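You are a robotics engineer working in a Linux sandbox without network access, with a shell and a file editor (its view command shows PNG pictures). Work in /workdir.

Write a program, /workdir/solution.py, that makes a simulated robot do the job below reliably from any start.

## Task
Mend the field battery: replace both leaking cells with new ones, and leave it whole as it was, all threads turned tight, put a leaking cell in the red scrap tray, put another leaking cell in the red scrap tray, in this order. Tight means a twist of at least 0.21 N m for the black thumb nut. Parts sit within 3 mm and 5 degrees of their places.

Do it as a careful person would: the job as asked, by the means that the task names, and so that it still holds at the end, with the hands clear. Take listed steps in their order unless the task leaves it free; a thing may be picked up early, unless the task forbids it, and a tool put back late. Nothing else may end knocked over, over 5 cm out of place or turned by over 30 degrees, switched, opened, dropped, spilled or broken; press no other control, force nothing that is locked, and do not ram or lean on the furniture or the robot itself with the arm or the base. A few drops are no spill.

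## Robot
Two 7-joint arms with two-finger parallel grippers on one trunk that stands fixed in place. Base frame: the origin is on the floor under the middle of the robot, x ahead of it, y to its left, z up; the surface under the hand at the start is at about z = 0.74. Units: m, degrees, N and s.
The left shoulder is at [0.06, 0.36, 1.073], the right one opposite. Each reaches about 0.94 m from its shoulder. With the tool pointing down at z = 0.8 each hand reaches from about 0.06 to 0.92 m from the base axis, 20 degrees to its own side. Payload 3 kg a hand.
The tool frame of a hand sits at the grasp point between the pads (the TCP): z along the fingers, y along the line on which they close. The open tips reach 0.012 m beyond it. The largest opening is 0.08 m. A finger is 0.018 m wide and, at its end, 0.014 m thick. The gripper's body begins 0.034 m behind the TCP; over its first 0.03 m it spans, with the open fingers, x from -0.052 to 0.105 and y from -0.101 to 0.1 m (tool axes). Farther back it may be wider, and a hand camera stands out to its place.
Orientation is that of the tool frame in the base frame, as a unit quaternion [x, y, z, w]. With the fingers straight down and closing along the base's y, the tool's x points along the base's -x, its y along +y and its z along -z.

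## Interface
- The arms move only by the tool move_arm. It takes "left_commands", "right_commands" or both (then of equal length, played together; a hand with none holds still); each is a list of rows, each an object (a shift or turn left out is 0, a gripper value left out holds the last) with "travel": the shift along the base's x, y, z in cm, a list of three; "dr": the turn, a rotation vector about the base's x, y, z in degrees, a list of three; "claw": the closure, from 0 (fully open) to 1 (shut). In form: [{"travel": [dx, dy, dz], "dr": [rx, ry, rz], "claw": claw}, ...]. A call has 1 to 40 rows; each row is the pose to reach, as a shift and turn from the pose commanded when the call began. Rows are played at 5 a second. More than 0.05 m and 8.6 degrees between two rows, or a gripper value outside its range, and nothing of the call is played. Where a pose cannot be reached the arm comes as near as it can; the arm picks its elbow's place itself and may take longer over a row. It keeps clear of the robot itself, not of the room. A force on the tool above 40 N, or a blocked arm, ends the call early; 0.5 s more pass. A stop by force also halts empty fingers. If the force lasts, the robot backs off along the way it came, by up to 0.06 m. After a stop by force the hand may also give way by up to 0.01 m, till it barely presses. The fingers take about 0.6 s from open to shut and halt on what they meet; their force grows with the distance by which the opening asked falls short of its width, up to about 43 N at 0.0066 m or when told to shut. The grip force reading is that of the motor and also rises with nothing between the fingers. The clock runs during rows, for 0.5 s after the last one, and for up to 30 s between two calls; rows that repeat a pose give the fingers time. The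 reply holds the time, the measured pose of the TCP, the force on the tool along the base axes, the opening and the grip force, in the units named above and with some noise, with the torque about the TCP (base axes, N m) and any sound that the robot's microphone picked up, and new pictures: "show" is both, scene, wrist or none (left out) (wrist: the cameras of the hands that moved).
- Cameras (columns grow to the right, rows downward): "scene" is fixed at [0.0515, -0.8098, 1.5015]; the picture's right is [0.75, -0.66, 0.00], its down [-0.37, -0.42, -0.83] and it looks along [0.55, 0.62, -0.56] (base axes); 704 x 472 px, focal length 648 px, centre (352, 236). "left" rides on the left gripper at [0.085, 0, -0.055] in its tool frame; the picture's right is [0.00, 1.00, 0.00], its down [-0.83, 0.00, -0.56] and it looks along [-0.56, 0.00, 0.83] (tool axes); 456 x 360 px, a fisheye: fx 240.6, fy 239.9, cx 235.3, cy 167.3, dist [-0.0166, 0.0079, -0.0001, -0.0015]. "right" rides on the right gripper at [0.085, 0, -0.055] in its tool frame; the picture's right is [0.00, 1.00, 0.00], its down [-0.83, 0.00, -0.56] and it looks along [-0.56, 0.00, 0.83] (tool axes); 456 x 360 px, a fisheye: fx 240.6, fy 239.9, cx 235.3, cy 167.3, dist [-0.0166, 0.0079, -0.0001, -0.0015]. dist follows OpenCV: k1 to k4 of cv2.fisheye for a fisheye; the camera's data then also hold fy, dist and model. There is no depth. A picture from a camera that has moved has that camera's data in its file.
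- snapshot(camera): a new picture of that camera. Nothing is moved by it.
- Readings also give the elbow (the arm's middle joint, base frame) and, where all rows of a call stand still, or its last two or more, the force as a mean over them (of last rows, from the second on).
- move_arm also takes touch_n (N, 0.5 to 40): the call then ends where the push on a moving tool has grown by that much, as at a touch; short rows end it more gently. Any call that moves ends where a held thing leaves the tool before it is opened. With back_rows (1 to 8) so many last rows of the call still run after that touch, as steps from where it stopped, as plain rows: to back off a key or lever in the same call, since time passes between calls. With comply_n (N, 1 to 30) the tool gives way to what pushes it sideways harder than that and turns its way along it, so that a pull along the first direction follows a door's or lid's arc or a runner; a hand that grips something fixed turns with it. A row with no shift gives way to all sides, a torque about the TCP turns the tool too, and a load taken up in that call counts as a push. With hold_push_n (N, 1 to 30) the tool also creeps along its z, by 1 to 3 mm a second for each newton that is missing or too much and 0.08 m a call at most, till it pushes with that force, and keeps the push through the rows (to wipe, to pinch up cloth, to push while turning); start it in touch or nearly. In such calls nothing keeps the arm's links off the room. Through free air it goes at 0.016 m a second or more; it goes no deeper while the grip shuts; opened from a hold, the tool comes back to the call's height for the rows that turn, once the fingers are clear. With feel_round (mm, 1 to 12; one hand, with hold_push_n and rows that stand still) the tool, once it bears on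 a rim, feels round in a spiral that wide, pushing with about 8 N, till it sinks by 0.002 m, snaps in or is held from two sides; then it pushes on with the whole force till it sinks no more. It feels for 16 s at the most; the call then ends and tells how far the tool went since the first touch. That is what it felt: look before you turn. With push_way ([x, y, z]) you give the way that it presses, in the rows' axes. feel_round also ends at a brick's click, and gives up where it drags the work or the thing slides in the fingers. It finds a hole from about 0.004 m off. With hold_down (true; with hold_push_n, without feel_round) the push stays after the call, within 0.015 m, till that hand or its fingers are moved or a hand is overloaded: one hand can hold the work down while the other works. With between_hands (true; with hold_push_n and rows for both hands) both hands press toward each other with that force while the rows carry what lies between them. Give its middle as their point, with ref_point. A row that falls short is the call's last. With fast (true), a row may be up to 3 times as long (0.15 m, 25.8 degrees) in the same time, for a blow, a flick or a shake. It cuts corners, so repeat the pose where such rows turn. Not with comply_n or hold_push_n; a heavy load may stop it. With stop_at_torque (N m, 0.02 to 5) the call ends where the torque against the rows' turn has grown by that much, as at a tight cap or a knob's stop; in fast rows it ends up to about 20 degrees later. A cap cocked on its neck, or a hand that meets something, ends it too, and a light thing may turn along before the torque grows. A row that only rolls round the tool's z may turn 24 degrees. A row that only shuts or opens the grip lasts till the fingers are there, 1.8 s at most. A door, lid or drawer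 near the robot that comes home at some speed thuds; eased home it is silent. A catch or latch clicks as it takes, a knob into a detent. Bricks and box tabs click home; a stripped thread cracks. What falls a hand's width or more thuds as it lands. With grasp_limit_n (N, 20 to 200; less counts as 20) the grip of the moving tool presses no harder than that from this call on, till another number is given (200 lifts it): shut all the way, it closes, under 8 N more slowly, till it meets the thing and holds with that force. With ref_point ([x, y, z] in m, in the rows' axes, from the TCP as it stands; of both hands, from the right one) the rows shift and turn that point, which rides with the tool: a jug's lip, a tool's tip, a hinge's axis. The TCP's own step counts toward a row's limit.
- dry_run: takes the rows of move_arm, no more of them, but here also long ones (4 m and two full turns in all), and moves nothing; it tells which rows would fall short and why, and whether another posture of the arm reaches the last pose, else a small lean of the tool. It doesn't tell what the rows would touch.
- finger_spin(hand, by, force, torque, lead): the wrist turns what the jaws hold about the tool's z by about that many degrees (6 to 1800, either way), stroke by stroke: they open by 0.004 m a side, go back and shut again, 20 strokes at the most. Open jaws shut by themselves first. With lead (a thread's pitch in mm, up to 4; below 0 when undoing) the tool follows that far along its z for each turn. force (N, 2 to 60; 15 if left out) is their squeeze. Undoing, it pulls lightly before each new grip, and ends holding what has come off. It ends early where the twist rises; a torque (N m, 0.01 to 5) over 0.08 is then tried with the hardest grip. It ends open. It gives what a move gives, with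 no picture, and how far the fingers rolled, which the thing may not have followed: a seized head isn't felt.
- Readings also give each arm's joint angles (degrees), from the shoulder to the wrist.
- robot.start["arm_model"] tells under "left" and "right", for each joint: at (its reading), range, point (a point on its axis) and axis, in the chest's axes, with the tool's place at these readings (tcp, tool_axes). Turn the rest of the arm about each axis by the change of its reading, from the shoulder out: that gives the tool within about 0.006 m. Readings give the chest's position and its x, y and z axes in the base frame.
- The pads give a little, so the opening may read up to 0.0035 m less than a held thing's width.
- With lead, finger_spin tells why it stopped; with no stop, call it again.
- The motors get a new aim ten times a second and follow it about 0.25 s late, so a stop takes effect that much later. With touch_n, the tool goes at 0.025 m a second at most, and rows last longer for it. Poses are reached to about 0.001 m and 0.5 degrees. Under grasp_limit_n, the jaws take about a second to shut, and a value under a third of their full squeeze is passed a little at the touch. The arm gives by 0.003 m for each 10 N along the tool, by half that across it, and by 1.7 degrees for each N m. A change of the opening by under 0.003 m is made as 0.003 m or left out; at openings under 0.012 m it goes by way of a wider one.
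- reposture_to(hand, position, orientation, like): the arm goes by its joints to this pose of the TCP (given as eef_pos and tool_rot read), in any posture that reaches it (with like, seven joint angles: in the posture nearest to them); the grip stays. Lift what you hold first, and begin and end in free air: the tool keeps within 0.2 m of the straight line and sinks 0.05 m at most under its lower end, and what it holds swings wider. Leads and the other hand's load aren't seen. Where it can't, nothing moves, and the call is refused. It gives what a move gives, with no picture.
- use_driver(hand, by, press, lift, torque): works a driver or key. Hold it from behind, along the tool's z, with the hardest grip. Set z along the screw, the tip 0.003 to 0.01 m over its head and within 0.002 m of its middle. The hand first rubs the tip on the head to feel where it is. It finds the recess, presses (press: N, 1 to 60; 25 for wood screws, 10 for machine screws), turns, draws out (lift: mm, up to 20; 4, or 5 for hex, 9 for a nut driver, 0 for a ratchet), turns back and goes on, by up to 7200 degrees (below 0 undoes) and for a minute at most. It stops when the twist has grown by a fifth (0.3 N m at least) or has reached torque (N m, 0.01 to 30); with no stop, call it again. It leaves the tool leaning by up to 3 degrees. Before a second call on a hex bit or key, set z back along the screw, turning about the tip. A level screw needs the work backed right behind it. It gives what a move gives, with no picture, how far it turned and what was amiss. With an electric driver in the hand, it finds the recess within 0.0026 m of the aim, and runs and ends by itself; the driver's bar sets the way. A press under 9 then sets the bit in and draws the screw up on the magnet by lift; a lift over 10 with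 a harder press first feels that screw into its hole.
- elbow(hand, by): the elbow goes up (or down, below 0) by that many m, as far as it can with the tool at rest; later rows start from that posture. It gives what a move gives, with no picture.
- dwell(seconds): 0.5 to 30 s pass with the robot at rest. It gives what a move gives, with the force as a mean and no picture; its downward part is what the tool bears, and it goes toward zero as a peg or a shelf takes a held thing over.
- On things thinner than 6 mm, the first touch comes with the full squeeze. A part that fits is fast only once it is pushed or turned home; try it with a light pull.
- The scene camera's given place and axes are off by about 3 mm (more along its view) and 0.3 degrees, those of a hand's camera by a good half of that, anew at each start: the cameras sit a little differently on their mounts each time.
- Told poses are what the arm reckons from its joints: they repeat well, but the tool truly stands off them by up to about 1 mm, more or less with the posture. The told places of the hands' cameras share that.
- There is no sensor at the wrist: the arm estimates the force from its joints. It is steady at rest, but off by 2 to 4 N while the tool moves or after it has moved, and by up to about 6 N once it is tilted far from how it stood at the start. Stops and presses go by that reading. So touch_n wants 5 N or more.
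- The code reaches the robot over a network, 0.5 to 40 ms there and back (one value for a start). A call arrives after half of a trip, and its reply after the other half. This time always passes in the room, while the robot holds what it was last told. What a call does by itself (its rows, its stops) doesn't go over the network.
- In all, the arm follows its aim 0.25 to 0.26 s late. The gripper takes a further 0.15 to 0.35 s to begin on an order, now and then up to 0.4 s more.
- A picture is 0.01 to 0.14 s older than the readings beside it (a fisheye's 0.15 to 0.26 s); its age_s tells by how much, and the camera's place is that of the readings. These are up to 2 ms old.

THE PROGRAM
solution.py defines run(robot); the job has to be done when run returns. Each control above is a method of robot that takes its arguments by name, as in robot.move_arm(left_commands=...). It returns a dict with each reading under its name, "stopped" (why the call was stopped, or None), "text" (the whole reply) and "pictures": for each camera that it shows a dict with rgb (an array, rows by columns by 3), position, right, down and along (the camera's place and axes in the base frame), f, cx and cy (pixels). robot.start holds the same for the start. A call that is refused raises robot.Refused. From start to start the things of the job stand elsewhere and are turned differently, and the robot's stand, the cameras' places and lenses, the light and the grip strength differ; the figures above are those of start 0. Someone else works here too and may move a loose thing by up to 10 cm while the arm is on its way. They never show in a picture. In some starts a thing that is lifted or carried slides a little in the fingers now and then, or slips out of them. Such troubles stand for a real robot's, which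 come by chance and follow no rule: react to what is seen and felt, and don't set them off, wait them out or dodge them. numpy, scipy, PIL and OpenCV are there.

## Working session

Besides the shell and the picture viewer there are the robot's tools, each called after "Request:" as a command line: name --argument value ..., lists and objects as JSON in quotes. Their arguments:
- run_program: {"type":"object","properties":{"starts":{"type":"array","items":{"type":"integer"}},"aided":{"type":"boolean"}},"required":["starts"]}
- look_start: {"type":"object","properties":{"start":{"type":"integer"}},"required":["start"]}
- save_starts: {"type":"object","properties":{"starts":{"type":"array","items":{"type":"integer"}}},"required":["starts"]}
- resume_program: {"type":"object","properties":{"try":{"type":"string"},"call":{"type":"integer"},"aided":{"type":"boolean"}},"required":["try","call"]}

Start 0 reads:
t: 0.0
left_eef_pos: [0.5506, 0.1994, 1.0593]
left_tool_rot: [0.0, 1.0, 0.0, 0.0]
left_wrist_force: [0.0, -0.1, 0.0]
left_ft_torque: [0.01, 0.0, -0.01]
left_grip_width: 0.08
left_grip_force: 0.1
left_joint angles: [13.2, -4.6, 4.9, 125.7, 0.4, 58.8, 17.8]
left_elbow: [0.1139, 0.3402, 1.3952]
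right_eef_pos: [0.4864, -0.2717, 1.0421]
right_tool_rot: [-0.001, 1.0, 0.0, 0.001]
right_wrist_force: [0.0, -0.1, -0.3]
right_ft_torque: [0.01, -0.01, -0.01]
right_grip_width: 0.08
right_grip_force: 0.1
right_joint angles: [5.9, -17.5, 5.6, 142.0, 2.0, 55.4, 10.0]
right_elbow: [0.043, -0.3541, 1.399]
chest position: [0.0, 0.0002, 1.073]
chest axes: [[1.0, 0.0004, 0.0], [-0.0004, 1.0, 0.0], [0.0, 0.0, 1.0]]
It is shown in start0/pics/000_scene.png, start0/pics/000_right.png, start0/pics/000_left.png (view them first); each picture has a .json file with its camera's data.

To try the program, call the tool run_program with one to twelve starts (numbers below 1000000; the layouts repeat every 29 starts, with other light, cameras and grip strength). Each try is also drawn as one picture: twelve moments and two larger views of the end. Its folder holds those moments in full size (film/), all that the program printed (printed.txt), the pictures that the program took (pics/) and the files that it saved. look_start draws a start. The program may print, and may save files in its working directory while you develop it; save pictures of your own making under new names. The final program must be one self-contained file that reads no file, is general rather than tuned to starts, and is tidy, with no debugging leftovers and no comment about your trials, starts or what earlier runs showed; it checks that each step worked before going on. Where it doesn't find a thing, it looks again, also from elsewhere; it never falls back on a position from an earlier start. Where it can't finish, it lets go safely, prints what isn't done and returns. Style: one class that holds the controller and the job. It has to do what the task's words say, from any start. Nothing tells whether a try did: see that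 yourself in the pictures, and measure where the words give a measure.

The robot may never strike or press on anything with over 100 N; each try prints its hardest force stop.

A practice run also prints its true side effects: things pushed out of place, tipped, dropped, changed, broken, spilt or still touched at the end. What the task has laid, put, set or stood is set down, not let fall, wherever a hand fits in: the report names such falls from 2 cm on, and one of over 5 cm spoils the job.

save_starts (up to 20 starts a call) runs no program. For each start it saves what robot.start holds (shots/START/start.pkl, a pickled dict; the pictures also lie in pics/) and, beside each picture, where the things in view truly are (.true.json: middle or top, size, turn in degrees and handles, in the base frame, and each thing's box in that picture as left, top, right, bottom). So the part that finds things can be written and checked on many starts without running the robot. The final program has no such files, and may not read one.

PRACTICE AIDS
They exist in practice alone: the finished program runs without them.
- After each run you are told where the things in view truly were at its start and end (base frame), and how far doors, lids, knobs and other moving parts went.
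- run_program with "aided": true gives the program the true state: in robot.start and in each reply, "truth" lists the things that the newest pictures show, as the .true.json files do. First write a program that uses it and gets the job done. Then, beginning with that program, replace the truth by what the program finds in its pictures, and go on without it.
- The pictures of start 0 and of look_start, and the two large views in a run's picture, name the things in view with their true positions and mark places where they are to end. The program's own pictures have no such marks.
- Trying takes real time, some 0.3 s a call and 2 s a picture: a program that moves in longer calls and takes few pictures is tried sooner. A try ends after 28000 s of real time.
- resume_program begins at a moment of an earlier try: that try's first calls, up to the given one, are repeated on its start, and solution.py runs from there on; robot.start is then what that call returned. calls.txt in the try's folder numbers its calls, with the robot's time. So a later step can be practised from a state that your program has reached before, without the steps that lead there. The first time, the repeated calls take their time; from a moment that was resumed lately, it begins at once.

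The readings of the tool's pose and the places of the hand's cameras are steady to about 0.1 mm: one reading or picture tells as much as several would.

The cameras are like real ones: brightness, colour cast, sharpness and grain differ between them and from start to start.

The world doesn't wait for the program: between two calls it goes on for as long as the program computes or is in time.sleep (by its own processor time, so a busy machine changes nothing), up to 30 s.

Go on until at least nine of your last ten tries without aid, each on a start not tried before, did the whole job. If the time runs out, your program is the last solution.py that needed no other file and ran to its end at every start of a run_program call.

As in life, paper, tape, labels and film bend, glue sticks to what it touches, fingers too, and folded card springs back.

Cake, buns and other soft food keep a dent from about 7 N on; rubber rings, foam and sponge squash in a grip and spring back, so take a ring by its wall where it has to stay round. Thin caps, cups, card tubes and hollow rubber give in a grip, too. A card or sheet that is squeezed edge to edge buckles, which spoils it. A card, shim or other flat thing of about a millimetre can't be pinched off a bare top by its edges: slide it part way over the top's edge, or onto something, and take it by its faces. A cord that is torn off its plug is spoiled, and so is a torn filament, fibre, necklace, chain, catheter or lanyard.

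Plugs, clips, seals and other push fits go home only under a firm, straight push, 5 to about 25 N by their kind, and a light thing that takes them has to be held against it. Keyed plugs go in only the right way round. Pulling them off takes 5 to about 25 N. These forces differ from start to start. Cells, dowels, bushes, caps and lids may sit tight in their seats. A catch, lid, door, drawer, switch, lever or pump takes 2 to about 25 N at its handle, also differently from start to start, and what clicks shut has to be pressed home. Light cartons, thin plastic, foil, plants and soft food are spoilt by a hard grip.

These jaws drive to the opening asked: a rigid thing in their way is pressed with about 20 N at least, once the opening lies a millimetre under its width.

```bash
cd /workdir; ls -laR . | head -50; cat start0/pics/*.json; nproc; free -g; python3 -V
```

```text
.:
total 16
drwxr-xr-x  4 agent agent 4096 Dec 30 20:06 .
drwxr-xr-x 22 root  root  4096 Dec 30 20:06 ..
drwxr-xr-x  2 agent agent 4096 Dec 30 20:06 pics
drwxr-xr-x  3 agent agent 4096 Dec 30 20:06 start0

./pics:
total 8
drwxr-xr-x 2 agent agent 4096 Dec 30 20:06 .
drwxr-xr-x 4 agent agent 4096 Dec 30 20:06 ..

./start0:
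total 12
drwxr-xr-x 3 agent agent 4096 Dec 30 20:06 .
drwxr-xr-x 4 agent agent 4096 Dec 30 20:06 ..
drwxr-xr-x 2 agent agent 4096 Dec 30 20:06 pics

./start0/pics:
total 912
drwxr-xr-x 2 agent agent   4096 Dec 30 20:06 .
drwxr-xr-x 3 agent agent   4096 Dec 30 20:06 ..
-rw-r--r-- 1 agent agent    274 Jan  1  1970 000_left.json
-rw-r--r-- 1 agent agent 247971 Jan  1  1970 000_left.png
-rw-r--r-- 1 agent agent    272 Jan  1  1970 000_right.json
-rw-r--r-- 1 agent agent 227348 Jan  1  1970 000_right.png
-rw-r--r-- 1 agent agent    199 Jan  1  1970 000_scene.json
-rw-r--r-- 1 agent agent 432828 Jan  1  1970 000_scene.png
{"position": [0.4652, 0.1989, 1.1144], "right": [-0.0001, 1.0, 0.0016], "down": [0.8276, -0.0007, 0.5614], "along": [0.5614, 0.0014, -0.8276], "f": 240.6, "cx": 235.3, "cy": 167.3, "fy": 239.9, "dist": [-0.0166, 0.0079, -0.0001, -0.0015], "model": "fisheye", "age_s": 0.168}{"position": [0.4009, -0.2716, 1.0968], "right": [-0.0014, 1.0, 0.0013], "down": [0.827, 0.0004, 0.5623], "along": [0.5623, 0.0018, -0.827], "f": 240.6, "cx": 235.3, "cy": 167.3, "fy": 239.9, "dist": [-0.0166, 0.0079, -0.0001, -0.0015], "model": "fisheye", "age_s": 0.174}{"position": [0.0515, -0.8098, 1.5015], "right": [0.7489, -0.6627, 0.0], "down": [-0.3687, -0.4167, -0.8309], "along": [0.5506, 0.6223, -0.5564], "f": 648.4, "cx": 352.0, "cy": 236.0, "age_s": 0.049}2
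               total        used        free      shared  buff/cache   available
Mem:               3           0           3           0           0           3
Swap:              0           0           0
Python 3.13.15
```

View /workdir/start0/pics/000_scene.png

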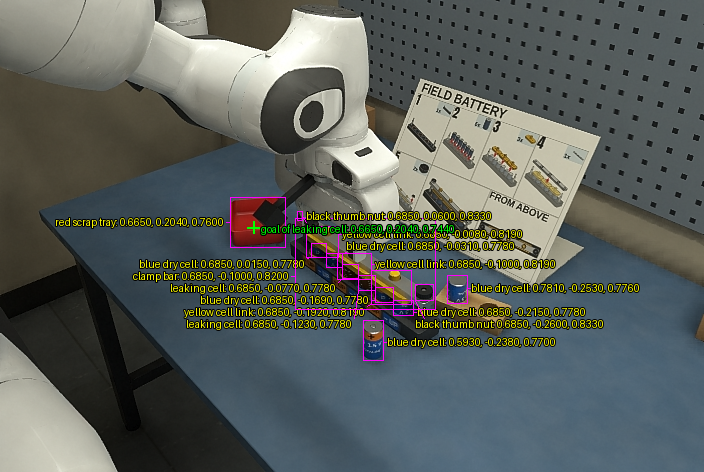

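View /workdir/start0/pics/000_right.png

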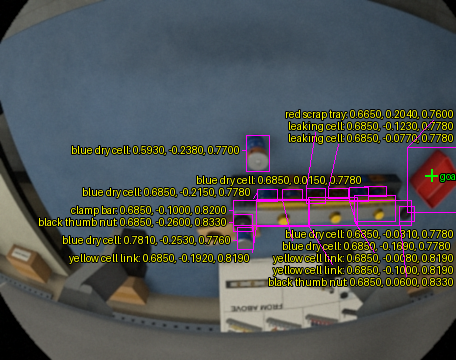

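View /workdir/start0/pics/000_left.png

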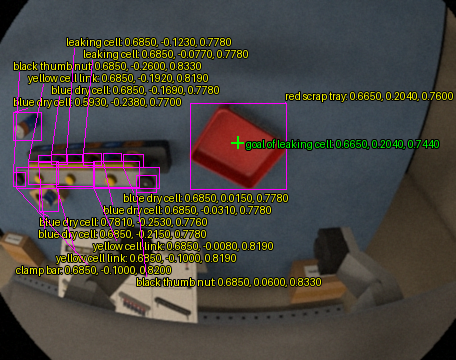

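Request:
save_starts --starts '[0,1,2,3,4,5,6,7,8,9,10,11,12,13,14,15,16,17,18,19]'

```text
shots/0: start.pkl, pics/000_scene.true.json, pics/000_right.true.json, pics/000_left.true.json
shots/1: start.pkl, pics/000_scene.true.json, pics/000_right.true.json, pics/000_left.true.json
shots/2: start.pkl, pics/000_scene.true.json, pics/000_right.true.json, pics/000_left.true.json
shots/3: start.pkl, pics/000_scene.true.json, pics/000_right.true.json, pics/000_left.true.json
shots/4: start.pkl, pics/000_scene.true.json, pics/000_right.true.json, pics/000_left.true.json
shots/5: start.pkl, pics/000_scene.true.json, pics/000_right.true.json, pics/000_left.true.json
shots/6: start.pkl, pics/000_scene.true.json, pics/000_right.true.json, pics/000_left.true.json
shots/7: start.pkl, pics/000_scene.true.json, pics/000_right.true.json, pics/000_left.true.json
shots/8: start.pkl, pics/000_scene.true.json, pics/000_right.true.json, pics/000_left.true.json
shots/9: start.pkl, pics/000_scene.true.json, pics/000_right.true.json, pics/000_left.true.json
shots/10: start.pkl, pics/000_scene.true.json, pics/000_right.true.json, pics/000_left.true.json
shots/11: start.pkl, pics/000_scene.true.json, pics/000_right.true.json, pics/000_left.true.json
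shots/12: start.pkl, pics/000_scene.true.json, pics/000_right.true.json, pics/000_left.true.json
shots/13: start.pkl, pics/000_scene.true.json, pics/000_right.true.json, pics/000_left.true.json
shots/14: start.pkl, pics/000_scene.true.json, pics/000_right.true.json, pics/000_left.true.json
shots/15: start.pkl, pics/000_scene.true.json, pics/000_right.true.json, pics/000_left.true.json
shots/16: start.pkl, pics/000_scene.true.json, pics/000_right.true.json, pics/000_left.true.json
shots/17: start.pkl, pics/000_scene.true.json, pics/000_right.true.json, pics/000_left.true.json
shots/18: start.pkl, pics/000_scene.true.json, pics/000_right.true.json, pics/000_left.true.json
shots/19: start.pkl, pics/000_scene.true.json, pics/000_right.true.json, pics/000_left.true.json
```

Request:
save_starts --starts '[20,21,22,23,24,25,26,27,28]'

```text
shots/20: start.pkl, pics/000_scene.true.json, pics/000_right.true.json, pics/000_left.true.json
shots/21: start.pkl, pics/000_scene.true.json, pics/000_right.true.json, pics/000_left.true.json
shots/22: start.pkl, pics/000_scene.true.json, pics/000_right.true.json, pics/000_left.true.json
shots/23: start.pkl, pics/000_scene.true.json, pics/000_right.true.json, pics/000_left.true.json
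shots/24: start.pkl, pics/000_scene.true.json, pics/000_right.true.json, pics/000_left.true.json
shots/25: start.pkl, pics/000_scene.true.json, pics/000_right.true.json, pics/000_left.true.json
shots/26: start.pkl, pics/000_scene.true.json, pics/000_right.true.json, pics/000_left.true.json
shots/27: start.pkl, pics/000_scene.true.json, pics/000_right.true.json, pics/000_left.true.json
shots/28: start.pkl, pics/000_scene.true.json, pics/000_right.true.json, pics/000_left.true.json
```

```bash
cd /workdir; ls -R shots/0; cat shots/0/pics/000_scene.true.json; python3 -c "
import pickle
d=pickle.load(open('shots/0/start.pkl','rb'))
for k,v in d.items():
    if k=='pictures':
        for c,p in v.items(): print(c,{kk:(vv if kk!='rgb' else vv.shape) for kk,vv in p.items()})
    else: print(k,v)
"
```

```text
shots/0:
pics
start.pkl

shots/0/pics:
000_left.json
000_left.png
000_left.true.json
000_right.json
000_right.png
000_right.true.json
000_scene.json
000_scene.png
000_scene.true.json
{"time_s": 0.0, "things": [{"name": "blue dry cell", "centre": [0.685, 0.015, 0.778], "size": [0.033, 0.033, 0.061], "yaw": -90.0, "tilt": 0, "foot_top_z": [0.748, 0.809], "box": [311, 243, 326, 257]}, {"name": "blue dry cell", "centre": [0.685, -0.031, 0.778], "size": [0.033, 0.033, 0.061], "yaw": -90.0, "tilt": 180, "foot_top_z": [0.748, 0.809], "box": [326, 253, 342, 267]}, {"name": "blue dry cell", "centre": [0.593, -0.238, 0.77], "size": [0.033, 0.033, 0.061], "yaw": 37.0, "tilt": 0, "foot_top_z": [0.74, 0.801], "box": [363, 320, 383, 360]}, {"name": "blue dry cell", "centre": [0.781, -0.253, 0.776], "size": [0.033, 0.033, 0.061], "yaw": -74.0, "tilt": 180, "foot_top_z": [0.746, 0.807], "box": [447, 275, 467, 303]}, {"name": "blue dry cell", "centre": [0.685, -0.169, 0.778], "size": [0.033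, 0.033, 0.061], "yaw": -90.0, "tilt": 0, "foot_top_z": [0.748, 0.809], "box": [375, 287, 393, 302]}, {"name": "blue dry cell", "centre": [0.685, -0.215, 0.778], "size": [0.033, 0.033, 0.061], "yaw": -90.0, "tilt": 180, "foot_top_z": [0.748, 0.809], "box": [393, 300, 413, 315]}, {"name": "yellow cell link", "centre": [0.685, -0.008, 0.819], "size": [0.09, 0.042, 0.036], "yaw": -90.0, "tilt": 0, "foot_top_z": [0.801, 0.837], "box": [306, 226, 338, 257]}, {"name": "yellow cell link", "centre": [0.685, -0.1, 0.819], "size": [0.09, 0.042, 0.036], "yaw": -90.0, "tilt": 0, "foot_top_z": [0.801, 0.837], "box": [337, 253, 371, 279]}, {"name": "yellow cell link", "centre": [0.685, -0.192, 0.819], "size": [0.09, 0.042, 0.036], "yaw": -90.0, "tilt": 0, "foot_top_z": [0.801, 0.837], "box": [371, 270, 411, 304]}, {"name": "clamp bar", "centre": [0.685, -0.1, 0.82], "size": [0.35, 0.03, 0.012], "yaw": -90.0, "tilt": 0, "foot_top_z": [0.814, 0.826], "box": [295, 218, 435, 309]}, {"name": "black thumb nut", "centre": [0.685, 0.06, 0.833], "size": [0.03, 0.03, 0.015], "yaw": -90.0, "tilt": 0, "foot_top_z": [0.826, 0.841], "box": [297, 211, 302, 220]}, {"name": "black thumb nut", "centre": [0.685, -0.26, 0.833], "size": [0.03, 0.03, 0.015], "yaw": -90.0, "tilt": 0, "foot_top_z": [0.826, 0.841], "box": [415, 284, 433, 300]}, {"name": "leaking cell", "centre": [0.685, -0.077, 0.778], "size": [0.033, 0.033, 0.061], "yaw": -90.0, "tilt": 0, "foot_top_z": [0.748, 0.809], "box": [342, 264, 358, 278]}, {"name": "leaking cell", "centre": [0.685, -0.123, 0.778], "size": [0.033, 0.033, 0.061], "yaw": -90.0, "tilt": 180, "foot_top_z": [0.748, 0.809], "box": [358, 275, 375, 290]}, {"name": "cells scrap", "top": [0.665, 0.204, 0.744], "size": [0.124, 0.104], "yaw": -123.0}, {"name": "red scrap tray",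 "centre": [0.665, 0.204, 0.76], "size": [0.13, 0.11, 0.04], "yaw": -123.0, "tilt": 0, "foot_top_z": [0.74, 0.78], "box": [230, 197, 285, 247]}]}stopped None
text t: 0.0
left_eef_pos: [0.5506, 0.1994, 1.0593]
left_tool_rot: [0.0, 1.0, 0.0, 0.0]
left_wrist_force: [0.0, -0.1, 0.0]
left_ft_torque: [0.01, 0.0, -0.01]
left_grip_width: 0.08
left_grip_force: 0.1
left_joint angles: [13.2, -4.6, 4.9, 125.7, 0.4, 58.8, 17.8]
left_elbow: [0.1139, 0.3402, 1.3952]
right_eef_pos: [0.4864, -0.2717, 1.0421]
right_tool_rot: [-0.001, 1.0, 0.0, 0.001]
right_wrist_force: [0.0, -0.1, -0.3]
right_ft_torque: [0.01, -0.01, -0.01]
right_grip_width: 0.08
right_grip_force: 0.1
right_joint angles: [5.9, -17.5, 5.6, 142.0, 2.0, 55.4, 10.0]
right_elbow: [0.043, -0.3541, 1.399]
chest position: [0.0, 0.0002, 1.073]
chest axes: [[1.0, 0.0004, 0.0], [-0.0004, 1.0, 0.0], [0.0, 0.0, 1.0]]
t 0.0
left_eef_pos [0.5506, 0.1994, 1.0593]
left_tool_rot [0.0, 1.0, 0.0, 0.0]
left_wrist_force [0.0, -0.1, 0.0]
left_ft_torque [0.01, 0.0, -0.01]
left_grip_width 0.08
left_grip_force 0.1
left_joint angles [13.2, -4.6, 4.9, 125.7, 0.4, 58.8, 17.8]
left_elbow [0.1139, 0.3402, 1.3952]
right_eef_pos [0.4864, -0.2717, 1.0421]
right_tool_rot [-0.001, 1.0, 0.0, 0.001]
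right_wrist_force [0.0, -0.1, -0.3]
right_ft_torque [0.01, -0.01, -0.01]
right_grip_width 0.08
right_grip_force 0.1
right_joint angles [5.9, -17.5, 5.6, 142.0, 2.0, 55.4, 10.0]
right_elbow [0.043, -0.3541, 1.399]
chest position [0.0, 0.0002, 1.073]
chest axes [[1.0, 0.0004, 0.0], [-0.0004, 1.0, 0.0], [0.0, 0.0, 1.0]]
scene {'position': array([ 0.0515, -0.8098,  1.5015]), 'right': array([ 0.7489, -0.6627,  0.    ]), 'down': array([-0.3687, -0.4167, -0.8309]), 'along': array([ 0.5506,  0.6223, -0.5564]), 'f': 648.4, 'cx': 352.0, 'cy': 236.0, 'age_s': 0.049, 'rgb': (472, 704, 3)}
right {'position': array([ 0.4009, -0.2716,  1.0968]), 'right': array([-0.0014,  1.    ,  0.0013]), 'down': array([8.270e-01, 4.000e-04, 5.623e-01]), 'along': array([ 0.5623,  0.0018, -0.827 ]), 'f': 240.6, 'cx': 235.3, 'cy': 167.3, 'fy': 239.9, 'dist': array([-0.0166,  0.0079, -0.0001, -0.0015]), 'model': 'fisheye', 'age_s': 0.174, 'rgb': (360, 456, 3)}
left {'position': array([0.4652, 0.1989, 1.1144]), 'right': array([-1.0e-04,  1.0e+00,  1.6e-03]), 'down': array([ 8.276e-01, -7.000e-04,  5.614e-01]), 'along': array([ 0.5614,  0.0014, -0.8276]), 'f': 240.6, 'cx': 235.3, 'cy': 167.3, 'fy': 239.9, 'dist': array([-0.0166,  0.0079, -0.0001, -0.0015]), 'model': 'fisheye', 'age_s': 0.168, 'rgb': (360, 456, 3)}
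arm_model {'left': {'at': [13.23, -4.57, 4.85, 125.73, 0.44, 58.85, 17.81], 'range': [[-164.0, 164.0], [-99.0, 99.0], [-164.0, 164.0], [6.0, 174.0], [-164.0, 164.0], [-33.0, 179.0], [-209.0, 119.0]], 'point': [[0.06, 0.36, 0.0], [0.06, 0.36, 0.0], [0.0355, 0.3658, 0.315], [0.1137, 0.3402, 0.3215], [0.4669, 0.2259, 0.1933], [0.4669, 0.2259, 0.1933], [0.5506, 0.199, 0.0863]], 'axis': [[0.0, 0.0, -1.0], [0.2288, 0.9735, 0.0], [0.0775, -0.0182, -0.9968], [0.31, 0.9507, 0.0067], [-0.8145, 0.262, 0.5177], [0.3063, 0.9519, 0.0002], [0.0003, -0.0003, 1.0]], 'slides': [False, False, False, False, False, False, False], 'tcp': [0.5506, 0.199, -0.0137], 'tool_axes': [[-1.0, 0.0003, 0.0003], [0.0003, 1.0, 0.0003], [-0.0003, 0.0003, -1.0]]}, 'right': {'at': [5.88, -17.5, 5.62, 142.02, 2.04, 55.37, 10.02], 'range': [[-164.0, 164.0], [-99.0, 99.0], [-164.0, 164.0], [6.0, 174.0], [-164.0, 164.0], [-33.0, 179.0], [-209.0, 119.0]], 'point': [[0.06, -0.36, 0.0], [0.06, -0.36, 0.0], [-0.0345, -0.3697, 0.3014], [0.0425, -0.3537, 0.3261], [0.3994, -0.2873, 0.176], [0.3994, -0.2873, 0.176], [0.4861, -0.2718, 0.0691]], 'axis': [[0.0, 0.0, 1.0], [-0.1025, 0.9947, 0.0], [-0.2991, -0.0308, 0.9537], [-0.1949, 0.9804, -0.0294], [0.8106, 0.1441, -0.5676], [-0.1751, 0.9845, -0.0002], [0.0009, 0.0, -1.0]], 'slides': [False, False, False, False, False, False, False], 'tcp': [0.4862, -0.2719, -0.0309], 'tool_axes': [[-1.0, -0.0011, -0.0009], [-0.0011, 1.0, 0.0], [0.0009, 0.0, -1.0]]}}
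```

```bash
cd /workdir; mkdir -p v; python3 -c "
from PIL import Image
im=Image.open('shots/0/pics/000_scene.png'); im.crop((200,60,620,400)).resize((1680,1360),Image.LANCZOS).save('v/a.png')
ims=[Image.open(f'shots/{i}/pics/000_scene.png') for i in range(1,7)]
W=Image.new('RGB',(704*2,472*3))
for i,m in enumerate(ims): W.paste(m,(704*(i%2),472*(i//2)))
W.save('v/b.png')
"
python3 - <<'E'
import json,pickle
for s in range(29):
    th={}
    for c in ['scene','left','right']:
        for t in json.load(open(f'/workdir/shots/{s}/pics/000_{c}.true.json'))['things']:
            th[(t['name'],tuple(t.get('centre',t.get('top'))))]=t
    d=pickle.load(open(f'/workdir/shots/{s}/start.pkl','rb'))
    print('---',s,d['left_eef_pos'],d['right_eef_pos'],d['chest position'],d['pictures']['scene']['position'])
    for k,t in th.items():
        if t['name'] in('clamp bar','red scrap tray','leaking cell') or (t['name']=='blue dry cell' and t['foot_top_z'][0]!=[x for x in th.values() if x['name']=='leaking cell'][0]['foot_top_z'][0]) or t['name'] not in ('blue dry cell','yellow cell link','black thumb nut','cells scrap'):
            print('  ',t['name'],t['centre'],t['size'],t['yaw'],t['tilt'],t['foot_top_z'])
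E
```

```text
--- 0 [0.5506, 0.1994, 1.0593] [0.4864, -0.2717, 1.0421] [0.0, 0.0002, 1.073] [ 0.0515 -0.8098  1.5015]
   blue dry cell [0.593, -0.238, 0.77] [0.033, 0.033, 0.061] 37.0 0 [0.74, 0.801]
   blue dry cell [0.781, -0.253, 0.776] [0.033, 0.033, 0.061] -74.0 180 [0.746, 0.807]
   clamp bar [0.685, -0.1, 0.82] [0.35, 0.03, 0.012] -90.0 0 [0.814, 0.826]
   leaking cell [0.685, -0.077, 0.778] [0.033, 0.033, 0.061] -90.0 0 [0.748, 0.809]
   leaking cell [0.685, -0.123, 0.778] [0.033, 0.033, 0.061] -90.0 180 [0.748, 0.809]
   red scrap tray [0.665, 0.204, 0.76] [0.13, 0.11, 0.04] -123.0 0 [0.74, 0.78]
--- 1 [0.5084, 0.2252, 1.0421] [0.6272, -0.2326, 1.0417] [-0.0001, -0.0001, 1.0729] [ 0.0745 -0.5867  1.3987]
   blue dry cell [0.591, -0.35, 0.77] [0.033, 0.033, 0.061] -65.0 0 [0.74, 0.801]
   blue dry cell [0.511, -0.297, 0.776] [0.033, 0.033, 0.061] -99.0 180 [0.746, 0.807]
   clamp bar [0.585, 0.0, 0.82] [0.35, 0.03, 0.012] -90.0 0 [0.814, 0.826]
   leaking cell [0.585, 0.023, 0.778] [0.033, 0.033, 0.061] -90.0 0 [0.748, 0.809]
   leaking cell [0.585, -0.023, 0.778] [0.033, 0.033, 0.061] -90.0 180 [0.748, 0.809]
   red scrap tray [0.5, 0.282, 0.76] [0.13, 0.11, 0.04] -123.0 0 [0.74, 0.78]
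--- 2 [0.4722, 0.2011, 1.042] [0.504, -0.155, 1.0823] [0.0, 0.0001, 1.073] [ 0.3035 -0.7816  1.1373]
   blue dry cell [0.701, -0.275, 0.77] [0.033, 0.033, 0.061] -118.0 0 [0.74, 0.801]
   blue dry cell [0.589, -0.272, 0.776] [0.033, 0.033, 0.061] -103.0 180 [0.746, 0.807]
   clamp bar [0.635, 0.0, 0.82] [0.35, 0.03, 0.012] -90.0 0 [0.814, 0.826]
   leaking cell [0.635, 0.023, 0.778] [0.033, 0.033, 0.061] -90.0 0 [0.748, 0.809]
   leaking cell [0.635, -0.023, 0.778] [0.033, 0.033, 0.061] -90.0 180 [0.748, 0.809]
   red scrap tray [0.662, 0.292, 0.76] [0.13, 0.11, 0.04] -126.0 0 [0.74, 0.78]
--- 3 [0.5002, 0.289, 1.063] [0.4728, -0.2293, 1.0574] [0.0001, 0.0001, 1.0728] [0.044  0.9473 1.5029]
   blue dry cell [0.733, -0.036, 0.77] [0.033, 0.033, 0.061] -55.0 0 [0.74, 0.801]
   blue dry cell [0.48, -0.173, 0.776] [0.033, 0.033, 0.061] -59.0 180 [0.746, 0.807]
   clamp bar [0.635, 0.0, 0.82] [0.35, 0.03, 0.012] -90.0 0 [0.814, 0.826]
   leaking cell [0.635, 0.023, 0.778] [0.033, 0.033, 0.061] -90.0 0 [0.748, 0.809]
   leaking cell [0.635, -0.023, 0.778] [0.033, 0.033, 0.061] -90.0 180 [0.748, 0.809]
   spare cell block [0.496, -0.2, 0.755] [0.124, 0.056, 0.03] -59.0 0 [0.74, 0.77]
--- 4 [0.5723, 0.2846, 1.0268] [0.6142, -0.1862, 1.0599] [-0.0002, -0.0002, 1.073] [-0.0954  1.1208  1.1148]
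   blue dry cell [0.627, -0.263, 0.77] [0.033, 0.033, 0.061] 161.0 0 [0.74, 0.801]
   blue dry cell [0.486, -0.156, 0.776] [0.033, 0.033, 0.061] -106.0 180 [0.746, 0.807]
   clamp bar [0.585, 0.05, 0.82] [0.35, 0.03, 0.012] -90.0 0 [0.814, 0.826]
   leaking cell [0.585, 0.073, 0.778] [0.033, 0.033, 0.061] -90.0 0 [0.748, 0.809]
   leaking cell [0.585, 0.027, 0.778] [0.033, 0.033, 0.061] -90.0 180 [0.748, 0.809]
   red scrap tray [0.552, 0.383, 0.76] [0.13, 0.11, 0.04] -87.0 0 [0.74, 0.78]
--- 5 [0.6036, 0.2449, 1.0791] [0.6209, -0.2515, 1.0731] [-0.0, -0.0001, 1.073] [ 0.5001 -0.8752  1.4195]
   blue dry cell [0.681, -0.495, 0.77] [0.033, 0.033, 0.061] 7.0 0 [0.74, 0.801]
   blue dry cell [0.779, -0.195, 0.776] [0.033, 0.033, 0.061] -101.0 180 [0.746, 0.807]
   clamp bar [0.685, -0.05, 0.82] [0.35, 0.03, 0.012] -90.0 0 [0.814, 0.826]
   leaking cell [0.685, -0.027, 0.778] [0.033, 0.033, 0.061] -90.0 0 [0.748, 0.809]
   leaking cell [0.685, -0.073, 0.778] [0.033, 0.033, 0.061] -90.0 180 [0.748, 0.809]
   red scrap tray [0.558, 0.237, 0.76] [0.13, 0.11, 0.04] -82.0 0 [0.74, 0.78]
--- 6 [0.4731, 0.2541, 1.0939] [0.5623, -0.0959, 1.0558] [-0.0001, 0.0001, 1.073] [ 0.0193 -0.5952  1.2385]
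   blue dry cell [0.617, -0.321, 0.77] [0.033, 0.033, 0.061] -89.0 0 [0.74, 0.801]
   blue dry cell [0.538, -0.208, 0.776] [0.033, 0.033, 0.061] -114.0 180 [0.746, 0.807]
   clamp bar [0.585, 0.05, 0.82] [0.35, 0.03, 0.012] -90.0 0 [0.814, 0.826]
   leaking cell [0.585, 0.073, 0.778] [0.033, 0.033, 0.061] -90.0 0 [0.748, 0.809]
   leaking cell [0.585, 0.027, 0.778] [0.033, 0.033, 0.061] -90.0 180 [0.748, 0.809]
   cell holder [0.585, 0.05, 0.789] [0.36, 0.056, 0.098] -90.0 0 [0.74, 0.838]
--- 7 [0.6321, 0.1822, 1.0596] [0.5006, -0.2554, 1.0865] [0.0001, 0.0, 1.0731] [0.2466 0.5974 1.3681]
   blue dry cell [0.467, -0.303, 0.77] [0.033, 0.033, 0.061] -91.0 0 [0.74, 0.801]
   blue dry cell [0.744, -0.337, 0.776] [0.033, 0.033, 0.061] -68.0 180 [0.746, 0.807]
   clamp bar [0.635, -0.05, 0.82] [0.35, 0.03, 0.012] -90.0 0 [0.814, 0.826]
   leaking cell [0.635, -0.027, 0.778] [0.033, 0.033, 0.061] -90.0 0 [0.748, 0.809]
   leaking cell [0.635, -0.073, 0.778] [0.033, 0.033, 0.061] -90.0 180 [0.748, 0.809]
   red scrap tray [0.668, 0.286, 0.76] [0.13, 0.11, 0.04] -84.0 0 [0.74, 0.78]
--- 8 [0.6297, 0.2609, 1.0193] [0.518, -0.2442, 1.0129] [0.0, 0.0, 1.073] [0.3543 0.7084 1.3714]
   blue dry cell [0.789, -0.229, 0.77] [0.033, 0.033, 0.061] -92.0 0 [0.74, 0.801]
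   blue dry cell [0.631, -0.26, 0.776] [0.033, 0.033, 0.061] -119.0 180 [0.746, 0.807]
   clamp bar [0.685, 0.0, 0.82] [0.35, 0.03, 0.012] -90.0 0 [0.814, 0.826]
   leaking cell [0.685, 0.023, 0.778] [0.033, 0.033, 0.061] -90.0 0 [0.748, 0.809]
   leaking cell [0.685, -0.023, 0.778] [0.033, 0.033, 0.061] -90.0 180 [0.748, 0.809]
   red scrap tray [0.597, 0.307, 0.76] [0.13, 0.11, 0.04] -65.0 0 [0.74, 0.78]
--- 9 [0.5852, 0.2629, 1.0099] [0.5138, -0.1341, 1.0625] [0.0001, -0.0001, 1.073] [0.1493 0.5963 1.3233]
   blue dry cell [0.716, -0.344, 0.77] [0.033, 0.033, 0.061] 138.0 0 [0.74, 0.801]
   blue dry cell [0.688, -0.192, 0.776] [0.033, 0.033, 0.061] -107.0 180 [0.746, 0.807]
   clamp bar [0.585, 0.0, 0.82] [0.35, 0.03, 0.012] -90.0 0 [0.814, 0.826]
   leaking cell [0.585, 0.023, 0.778] [0.033, 0.033, 0.061] -90.0 0 [0.748, 0.809]
   leaking cell [0.585, -0.023, 0.778] [0.033, 0.033, 0.061] -90.0 180 [0.748, 0.809]
   red scrap tray [0.71, 0.235, 0.76] [0.13, 0.11, 0.04] -102.0 0 [0.74, 0.78]
--- 10 [0.5901, 0.329, 1.0245] [0.633, -0.2197, 1.0181] [0.0002, 0.0, 1.073] [0.5199 0.3289 1.6674]
   blue dry cell [0.642, -0.245, 0.77] [0.033, 0.033, 0.061] 51.0 0 [0.74, 0.801]
   blue dry cell [0.502, -0.235, 0.776] [0.033, 0.033, 0.061] -87.0 180 [0.746, 0.807]
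   clamp bar [0.585, 0.0, 0.82] [0.35, 0.03, 0.012] -90.0 0 [0.814, 0.826]
   leaking cell [0.585, 0.023, 0.778] [0.033, 0.033, 0.061] -90.0 0 [0.748, 0.809]
   spare cell block [0.503, -0.267, 0.755] [0.124, 0.056, 0.03] -87.0 0 [0.74, 0.77]
   red scrap tray [0.715, 0.246, 0.76] [0.13, 0.11, 0.04] -113.0 0 [0.74, 0.78]
   leaflet [0.887, -0.119, 0.873] [0.42, 0.193, 0.265] -111.0 0 [0.74, 1.005]
   cell holder [0.585, 0.0, 0.789] [0.36, 0.056, 0.098] -90.0 0 [0.74, 0.838]
--- 11 [0.6329, 0.2193, 0.9881] [0.5255, -0.3096, 1.0926] [0.0001, -0.0, 1.073] [-0.2686 -1.0637  1.7159]
   blue dry cell [0.774, -0.191, 0.77] [0.033, 0.033, 0.061] 28.0 0 [0.74, 0.801]
   blue dry cell [0.613, -0.311, 0.776] [0.033, 0.033, 0.061] -117.0 180 [0.746, 0.807]
   clamp bar [0.685, -0.05, 0.82] [0.35, 0.03, 0.012] -90.0 0 [0.814, 0.826]
   leaking cell [0.685, -0.027, 0.778] [0.033, 0.033, 0.061] -90.0 0 [0.748, 0.809]
   leaking cell [0.685, -0.073, 0.778] [0.033, 0.033, 0.061] -90.0 180 [0.748, 0.809]
   red scrap tray [0.563, 0.15, 0.76] [0.13, 0.11, 0.04] -74.0 0 [0.74, 0.78]
--- 12 [0.5616, 0.3173, 1.0788] [0.5106, -0.2058, 1.0629] [-0.0001, -0.0, 1.0728] [0.073  0.6313 1.0722]
   blue dry cell [0.507, -0.171, 0.77] [0.033, 0.033, 0.061] -25.0 0 [0.74, 0.801]
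   blue dry cell [0.765, -0.155, 0.776] [0.033, 0.033, 0.061] -101.0 180 [0.746, 0.807]
   clamp bar [0.635, 0.0, 0.82] [0.35, 0.03, 0.012] -90.0 0 [0.814, 0.826]
   leaking cell [0.635, 0.023, 0.778] [0.033, 0.033, 0.061] -90.0 0 [0.748, 0.809]
   leaking cell [0.635, -0.023, 0.778] [0.033, 0.033, 0.061] -90.0 180 [0.748, 0.809]
   red scrap tray [0.695, 0.313, 0.76] [0.13, 0.11, 0.04] -90.0 0 [0.74, 0.78]
--- 13 [0.5773, 0.2113, 1.0441] [0.4856, -0.2251, 1.0532] [0.0001, -0.0002, 1.0729] [ 0.1176 -0.684   1.0532]
   blue dry cell [0.696, -0.325, 0.77] [0.033, 0.033, 0.061] 10.0 0 [0.74, 0.801]
   blue dry cell [0.543, -0.251, 0.776] [0.033, 0.033, 0.061] -102.0 180 [0.746, 0.807]
   clamp bar [0.635, -0.05, 0.82] [0.35, 0.03, 0.012] -90.0 0 [0.814, 0.826]
   leaking cell [0.635, -0.027, 0.778] [0.033, 0.033, 0.061] -90.0 0 [0.748, 0.809]
   leaking cell [0.635, -0.073, 0.778] [0.033, 0.033, 0.061] -90.0 180 [0.748, 0.809]
   red scrap tray [0.621, 0.265, 0.76] [0.13, 0.11, 0.04] -111.0 0 [0.74, 0.78]
--- 14 [0.6332, 0.1898, 0.9915] [0.5979, -0.2686, 1.0956] [0.0001, -0.0001, 1.073] [-0.089  -0.713   1.5846]
   blue dry cell [0.528, -0.039, 0.77] [0.033, 0.033, 0.061] -172.0 0 [0.74, 0.801]
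   blue dry cell [0.616, -0.341, 0.776] [0.033, 0.033, 0.061] -91.0 180 [0.746, 0.807]
   clamp bar [0.635, -0.05, 0.82] [0.35, 0.03, 0.012] -90.0 0 [0.814, 0.826]
   leaking cell [0.635, -0.027, 0.778] [0.033, 0.033, 0.061] -90.0 0 [0.748, 0.809]
   leaking cell [0.635, -0.073, 0.778] [0.033, 0.033, 0.061] -90.0 180 [0.748, 0.809]
   red scrap tray [0.638, 0.237, 0.76] [0.13, 0.11, 0.04] -97.0 0 [0.74, 0.78]
--- 15 [0.6201, 0.2144, 1.0311] [0.5909, -0.2289, 1.0816] [0.0001, -0.0, 1.0731] [ 0.7424 -0.7477  1.4343]
   blue dry cell [0.765, -0.135, 0.77] [0.033, 0.033, 0.061] 30.0 0 [0.74, 0.801]
   blue dry cell [0.79, -0.337, 0.776] [0.033, 0.033, 0.061] -102.0 180 [0.746, 0.807]
   clamp bar [0.685, -0.05, 0.82] [0.35, 0.03, 0.012] -90.0 0 [0.814, 0.826]
   leaking cell [0.685, -0.027, 0.778] [0.033, 0.033, 0.061] -90.0 0 [0.748, 0.809]
   leaking cell [0.685, -0.073, 0.778] [0.033, 0.033, 0.061] -90.0 180 [0.748, 0.809]
   red scrap tray [0.728, 0.282, 0.76] [0.13, 0.11, 0.04] -91.0 0 [0.74, 0.78]
--- 16 [0.5386, 0.2294, 1.0071] [0.4901, -0.1821, 1.0061] [-0.0001, -0.0, 1.0728] [ 0.0622 -0.9693  1.2847]
   blue dry cell [0.543, -0.006, 0.77] [0.033, 0.033, 0.061] -130.0 0 [0.74, 0.801]
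   blue dry cell [0.785, -0.23, 0.776] [0.033, 0.033, 0.061] -128.0 180 [0.746, 0.807]
   clamp bar [0.635, -0.05, 0.82] [0.35, 0.03, 0.012] -90.0 0 [0.814, 0.826]
   leaking cell [0.635, -0.027, 0.778] [0.033, 0.033, 0.061] -90.0 0 [0.748, 0.809]
   leaking cell [0.635, -0.073, 0.778] [0.033, 0.033, 0.061] -90.0 180 [0.748, 0.809]
   red scrap tray [0.507, 0.199, 0.76] [0.13, 0.11, 0.04] -111.0 0 [0.74, 0.78]
--- 17 [0.4273, 0.3157, 0.9903] [0.6569, -0.1851, 1.0647] [-0.0, 0.0001, 1.073] [ 0.197  -0.6498  1.1858]
   blue dry cell [0.597, -0.296, 0.77] [0.033, 0.033, 0.061] 168.0 0 [0.74, 0.801]
   blue dry cell [0.756, -0.108, 0.776] [0.033, 0.033, 0.061] -56.0 180 [0.746, 0.807]
   clamp bar [0.635, 0.1, 0.82] [0.35, 0.03, 0.012] -90.0 0 [0.814, 0.826]
   leaking cell [0.635, 0.123, 0.778] [0.033, 0.033, 0.061] -90.0 0 [0.748, 0.809]
   leaking cell [0.635, 0.077, 0.778] [0.033, 0.033, 0.061] -90.0 180 [0.748, 0.809]
   spare cell block [0.774, -0.134, 0.755] [0.124, 0.056, 0.03] -56.0 0 [0.74, 0.77]
--- 18 [0.6081, 0.2739, 1.0772] [0.5804, -0.2257, 1.0504] [0.0001, -0.0001, 1.0729] [-0.1694  0.7847  1.4955]
   blue dry cell [0.785, -0.276, 0.77] [0.033, 0.033, 0.061] 135.0 0 [0.74, 0.801]
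   blue dry cell [0.632, -0.272, 0.776] [0.033, 0.033, 0.061] -84.0 180 [0.746, 0.807]
   clamp bar [0.685, 0.0, 0.82] [0.35, 0.03, 0.012] -90.0 0 [0.814, 0.826]
   leaking cell [0.685, 0.023, 0.778] [0.033, 0.033, 0.061] -90.0 0 [0.748, 0.809]
   leaking cell [0.685, -0.023, 0.778] [0.033, 0.033, 0.061] -90.0 180 [0.748, 0.809]
   spare cell block [0.636, -0.303, 0.755] [0.124, 0.056, 0.03] -84.0 0 [0.74, 0.77]
--- 19 [0.5585, 0.1567, 0.9883] [0.4838, -0.1787, 1.0797] [0.0001, -0.0001, 1.073] [0.2148 0.6317 1.3776]
   blue dry cell [0.625, -0.298, 0.77] [0.033, 0.033, 0.061] 98.0 0 [0.74, 0.801]
   blue dry cell [0.477, -0.309, 0.776] [0.033, 0.033, 0.061] -72.0 180 [0.746, 0.807]
   clamp bar [0.585, -0.05, 0.82] [0.35, 0.03, 0.012] -90.0 0 [0.814, 0.826]
   leaking cell [0.585, -0.027, 0.778] [0.033, 0.033, 0.061] -90.0 0 [0.748, 0.809]
   leaking cell [0.585, -0.073, 0.778] [0.033, 0.033, 0.061] -90.0 180 [0.748, 0.809]
   red scrap tray [0.55, 0.237, 0.76] [0.13, 0.11, 0.04] -106.0 0 [0.74, 0.78]
--- 20 [0.4963, 0.3231, 1.0212] [0.5066, -0.1461, 1.045] [0.0001, 0.0, 1.073] [-0.0235  0.7117  1.2272]
   blue dry cell [0.627, -0.229, 0.77] [0.033, 0.033, 0.061] 12.0 0 [0.74, 0.801]
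   blue dry cell [0.489, -0.145, 0.776] [0.033, 0.033, 0.061] -88.0 180 [0.746, 0.807]
   clamp bar [0.585, 0.05, 0.82] [0.35, 0.03, 0.012] -90.0 0 [0.814, 0.826]
   leaking cell [0.585, 0.073, 0.778] [0.033, 0.033, 0.061] -90.0 0 [0.748, 0.809]
   leaking cell [0.585, 0.027, 0.778] [0.033, 0.033, 0.061] -90.0 180 [0.748, 0.809]
   red scrap tray [0.457, 0.35, 0.76] [0.13, 0.11, 0.04] -92.0 0 [0.74, 0.78]
--- 21 [0.5721, 0.3655, 1.0266] [0.5973, -0.1048, 1.0066] [-0.0001, 0.0001, 1.0729] [0.2946 0.1431 1.7044]
   blue dry cell [0.503, -0.095, 0.77] [0.033, 0.033, 0.061] -121.0 0 [0.74, 0.801]
   blue dry cell [0.682, -0.188, 0.776] [0.033, 0.033, 0.061] -81.0 180 [0.746, 0.807]
   clamp bar [0.585, 0.05, 0.82] [0.35, 0.03, 0.012] -90.0 0 [0.814, 0.826]
   leaking cell [0.585, 0.073, 0.778] [0.033, 0.033, 0.061] -90.0 0 [0.748, 0.809]
   leaking cell [0.585, 0.027, 0.778] [0.033, 0.033, 0.061] -90.0 180 [0.748, 0.809]
   red scrap tray [0.493, 0.331, 0.76] [0.13, 0.11, 0.04] -79.0 0 [0.74, 0.78]
--- 22 [0.5218, 0.3185, 0.999] [0.5811, -0.1951, 1.0336] [-0.0001, -0.0001, 1.0729] [-0.2576 -1.6462  2.1017]
   blue dry cell [0.49, -0.053, 0.77] [0.033, 0.033, 0.061] -28.0 0 [0.74, 0.801]
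   blue dry cell [0.489, -0.288, 0.776] [0.033, 0.033, 0.061] -98.0 180 [0.746, 0.807]
   clamp bar [0.585, 0.0, 0.82] [0.35, 0.03, 0.012] -90.0 0 [0.814, 0.826]
   leaking cell [0.585, 0.023, 0.778] [0.033, 0.033, 0.061] -90.0 0 [0.748, 0.809]
   leaking cell [0.585, -0.023, 0.778] [0.033, 0.033, 0.061] -90.0 180 [0.748, 0.809]
   red scrap tray [0.577, 0.327, 0.76] [0.13, 0.11, 0.04] -107.0 0 [0.74, 0.78]
--- 23 [0.5803, 0.3657, 1.0126] [0.6813, -0.135, 1.0115] [-0.0001, -0.0, 1.0731] [ 0.3323 -0.7227  1.0979]
   blue dry cell [0.424, -0.24, 0.77] [0.033, 0.033, 0.061] -52.0 0 [0.74, 0.801]
   blue dry cell [0.713, -0.212, 0.776] [0.033, 0.033, 0.061] -120.0 180 [0.746, 0.807]
   clamp bar [0.635, 0.05, 0.82] [0.35, 0.03, 0.012] -90.0 0 [0.814, 0.826]
   leaking cell [0.635, 0.073, 0.778] [0.033, 0.033, 0.061] -90.0 0 [0.748, 0.809]
   leaking cell [0.635, 0.027, 0.778] [0.033, 0.033, 0.061] -90.0 180 [0.748, 0.809]
   red scrap tray [0.623, 0.373, 0.76] [0.13, 0.11, 0.04] -118.0 0 [0.74, 0.78]
--- 24 [0.5092, 0.2533, 1.0526] [0.5208, -0.2198, 1.0839] [0.0002, 0.0001, 1.0731] [ 0.1618 -0.8525  1.5875]
   blue dry cell [0.811, -0.284, 0.77] [0.033, 0.033, 0.061] -133.0 0 [0.74, 0.801]
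   blue dry cell [0.643, -0.266, 0.776] [0.033, 0.033, 0.061] -79.0 180 [0.746, 0.807]
   clamp bar [0.685, 0.0, 0.82] [0.35, 0.03, 0.012] -90.0 0 [0.814, 0.826]
   leaking cell [0.685, 0.023, 0.778] [0.033, 0.033, 0.061] -90.0 0 [0.748, 0.809]
   leaking cell [0.685, -0.023, 0.778] [0.033, 0.033, 0.061] -90.0 180 [0.748, 0.809]
   red scrap tray [0.693, 0.302, 0.76] [0.13, 0.11, 0.04] -54.0 0 [0.74, 0.78]
--- 25 [0.5942, 0.2719, 1.0131] [0.585, -0.2471, 1.0299] [-0.0, 0.0, 1.0732] [ 0.1206 -1.2011  1.8304]
   blue dry cell [0.536, -0.194, 0.77] [0.033, 0.033, 0.061] -69.0 0 [0.74, 0.801]
   blue dry cell [0.723, -0.287, 0.776] [0.033, 0.033, 0.061] -58.0 180 [0.746, 0.807]
   clamp bar [0.685, 0.0, 0.82] [0.35, 0.03, 0.012] -90.0 0 [0.814, 0.826]
   leaking cell [0.685, 0.023, 0.778] [0.033, 0.033, 0.061] -90.0 0 [0.748, 0.809]
   leaking cell [0.685, -0.023, 0.778] [0.033, 0.033, 0.061] -90.0 180 [0.748, 0.809]
   red scrap tray [0.557, 0.301, 0.76] [0.13, 0.11, 0.04] -120.0 0 [0.74, 0.78]
--- 26 [0.6016, 0.2549, 1.0224] [0.5988, -0.2185, 1.0066] [0.0001, -0.0, 1.073] [0.1449 0.6909 1.1601]
   blue dry cell [0.81, -0.266, 0.77] [0.033, 0.033, 0.061] 178.0 0 [0.74, 0.801]
   blue dry cell [0.676, -0.262, 0.776] [0.033, 0.033, 0.061] -106.0 180 [0.746, 0.807]
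   clamp bar [0.685, 0.0, 0.82] [0.35, 0.03, 0.012] -90.0 0 [0.814, 0.826]
   leaking cell [0.685, 0.023, 0.778] [0.033, 0.033, 0.061] -90.0 0 [0.748, 0.809]
   leaking cell [0.685, -0.023, 0.778] [0.033, 0.033, 0.061] -90.0 180 [0.748, 0.809]
   spare cell block [0.667, -0.293, 0.755] [0.124, 0.056, 0.03] -106.0 0 [0.74, 0.77]
--- 27 [0.6343, 0.2798, 1.0869] [0.4727, -0.2483, 1.0022] [-0.0002, 0.0001, 1.073] [0.1049 0.53   1.3868]
   blue dry cell [0.642, -0.316, 0.77] [0.033, 0.033, 0.061] 115.0 0 [0.74, 0.801]
   blue dry cell [0.511, -0.214, 0.776] [0.033, 0.033, 0.061] -59.0 180 [0.746, 0.807]
   clamp bar [0.635, -0.05, 0.82] [0.35, 0.03, 0.012] -90.0 0 [0.814, 0.826]
   leaking cell [0.635, -0.027, 0.778] [0.033, 0.033, 0.061] -90.0 0 [0.748, 0.809]
   leaking cell [0.635, -0.073, 0.778] [0.033, 0.033, 0.061] -90.0 180 [0.748, 0.809]
   spare cell block [0.528, -0.241, 0.755] [0.124, 0.056, 0.03] -59.0 0 [0.74, 0.77]
--- 28 [0.4837, 0.1987, 1.0842] [0.619, -0.2902, 1.0443] [0.0001, 0.0, 1.0731] [ 0.0517 -0.5831  1.19  ]
   blue dry cell [0.681, -0.099, 0.77] [0.033, 0.033, 0.061] 31.0 0 [0.74, 0.801]
   blue dry cell [0.663, -0.265, 0.776] [0.033, 0.033, 0.061] -107.0 180 [0.746, 0.807]
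   clamp bar [0.585, 0.0, 0.82] [0.35, 0.03, 0.012] -90.0 0 [0.814, 0.826]
   leaking cell [0.585, 0.023, 0.778] [0.033, 0.033, 0.061] -90.0 0 [0.748, 0.809]
   leaking cell [0.585, -0.023, 0.778] [0.033, 0.033, 0.061] -90.0 180 [0.748, 0.809]
   spare cell block [0.653, -0.296, 0.755] [0.124, 0.056, 0.03] -107.0 0 [0.74, 0.77]
```

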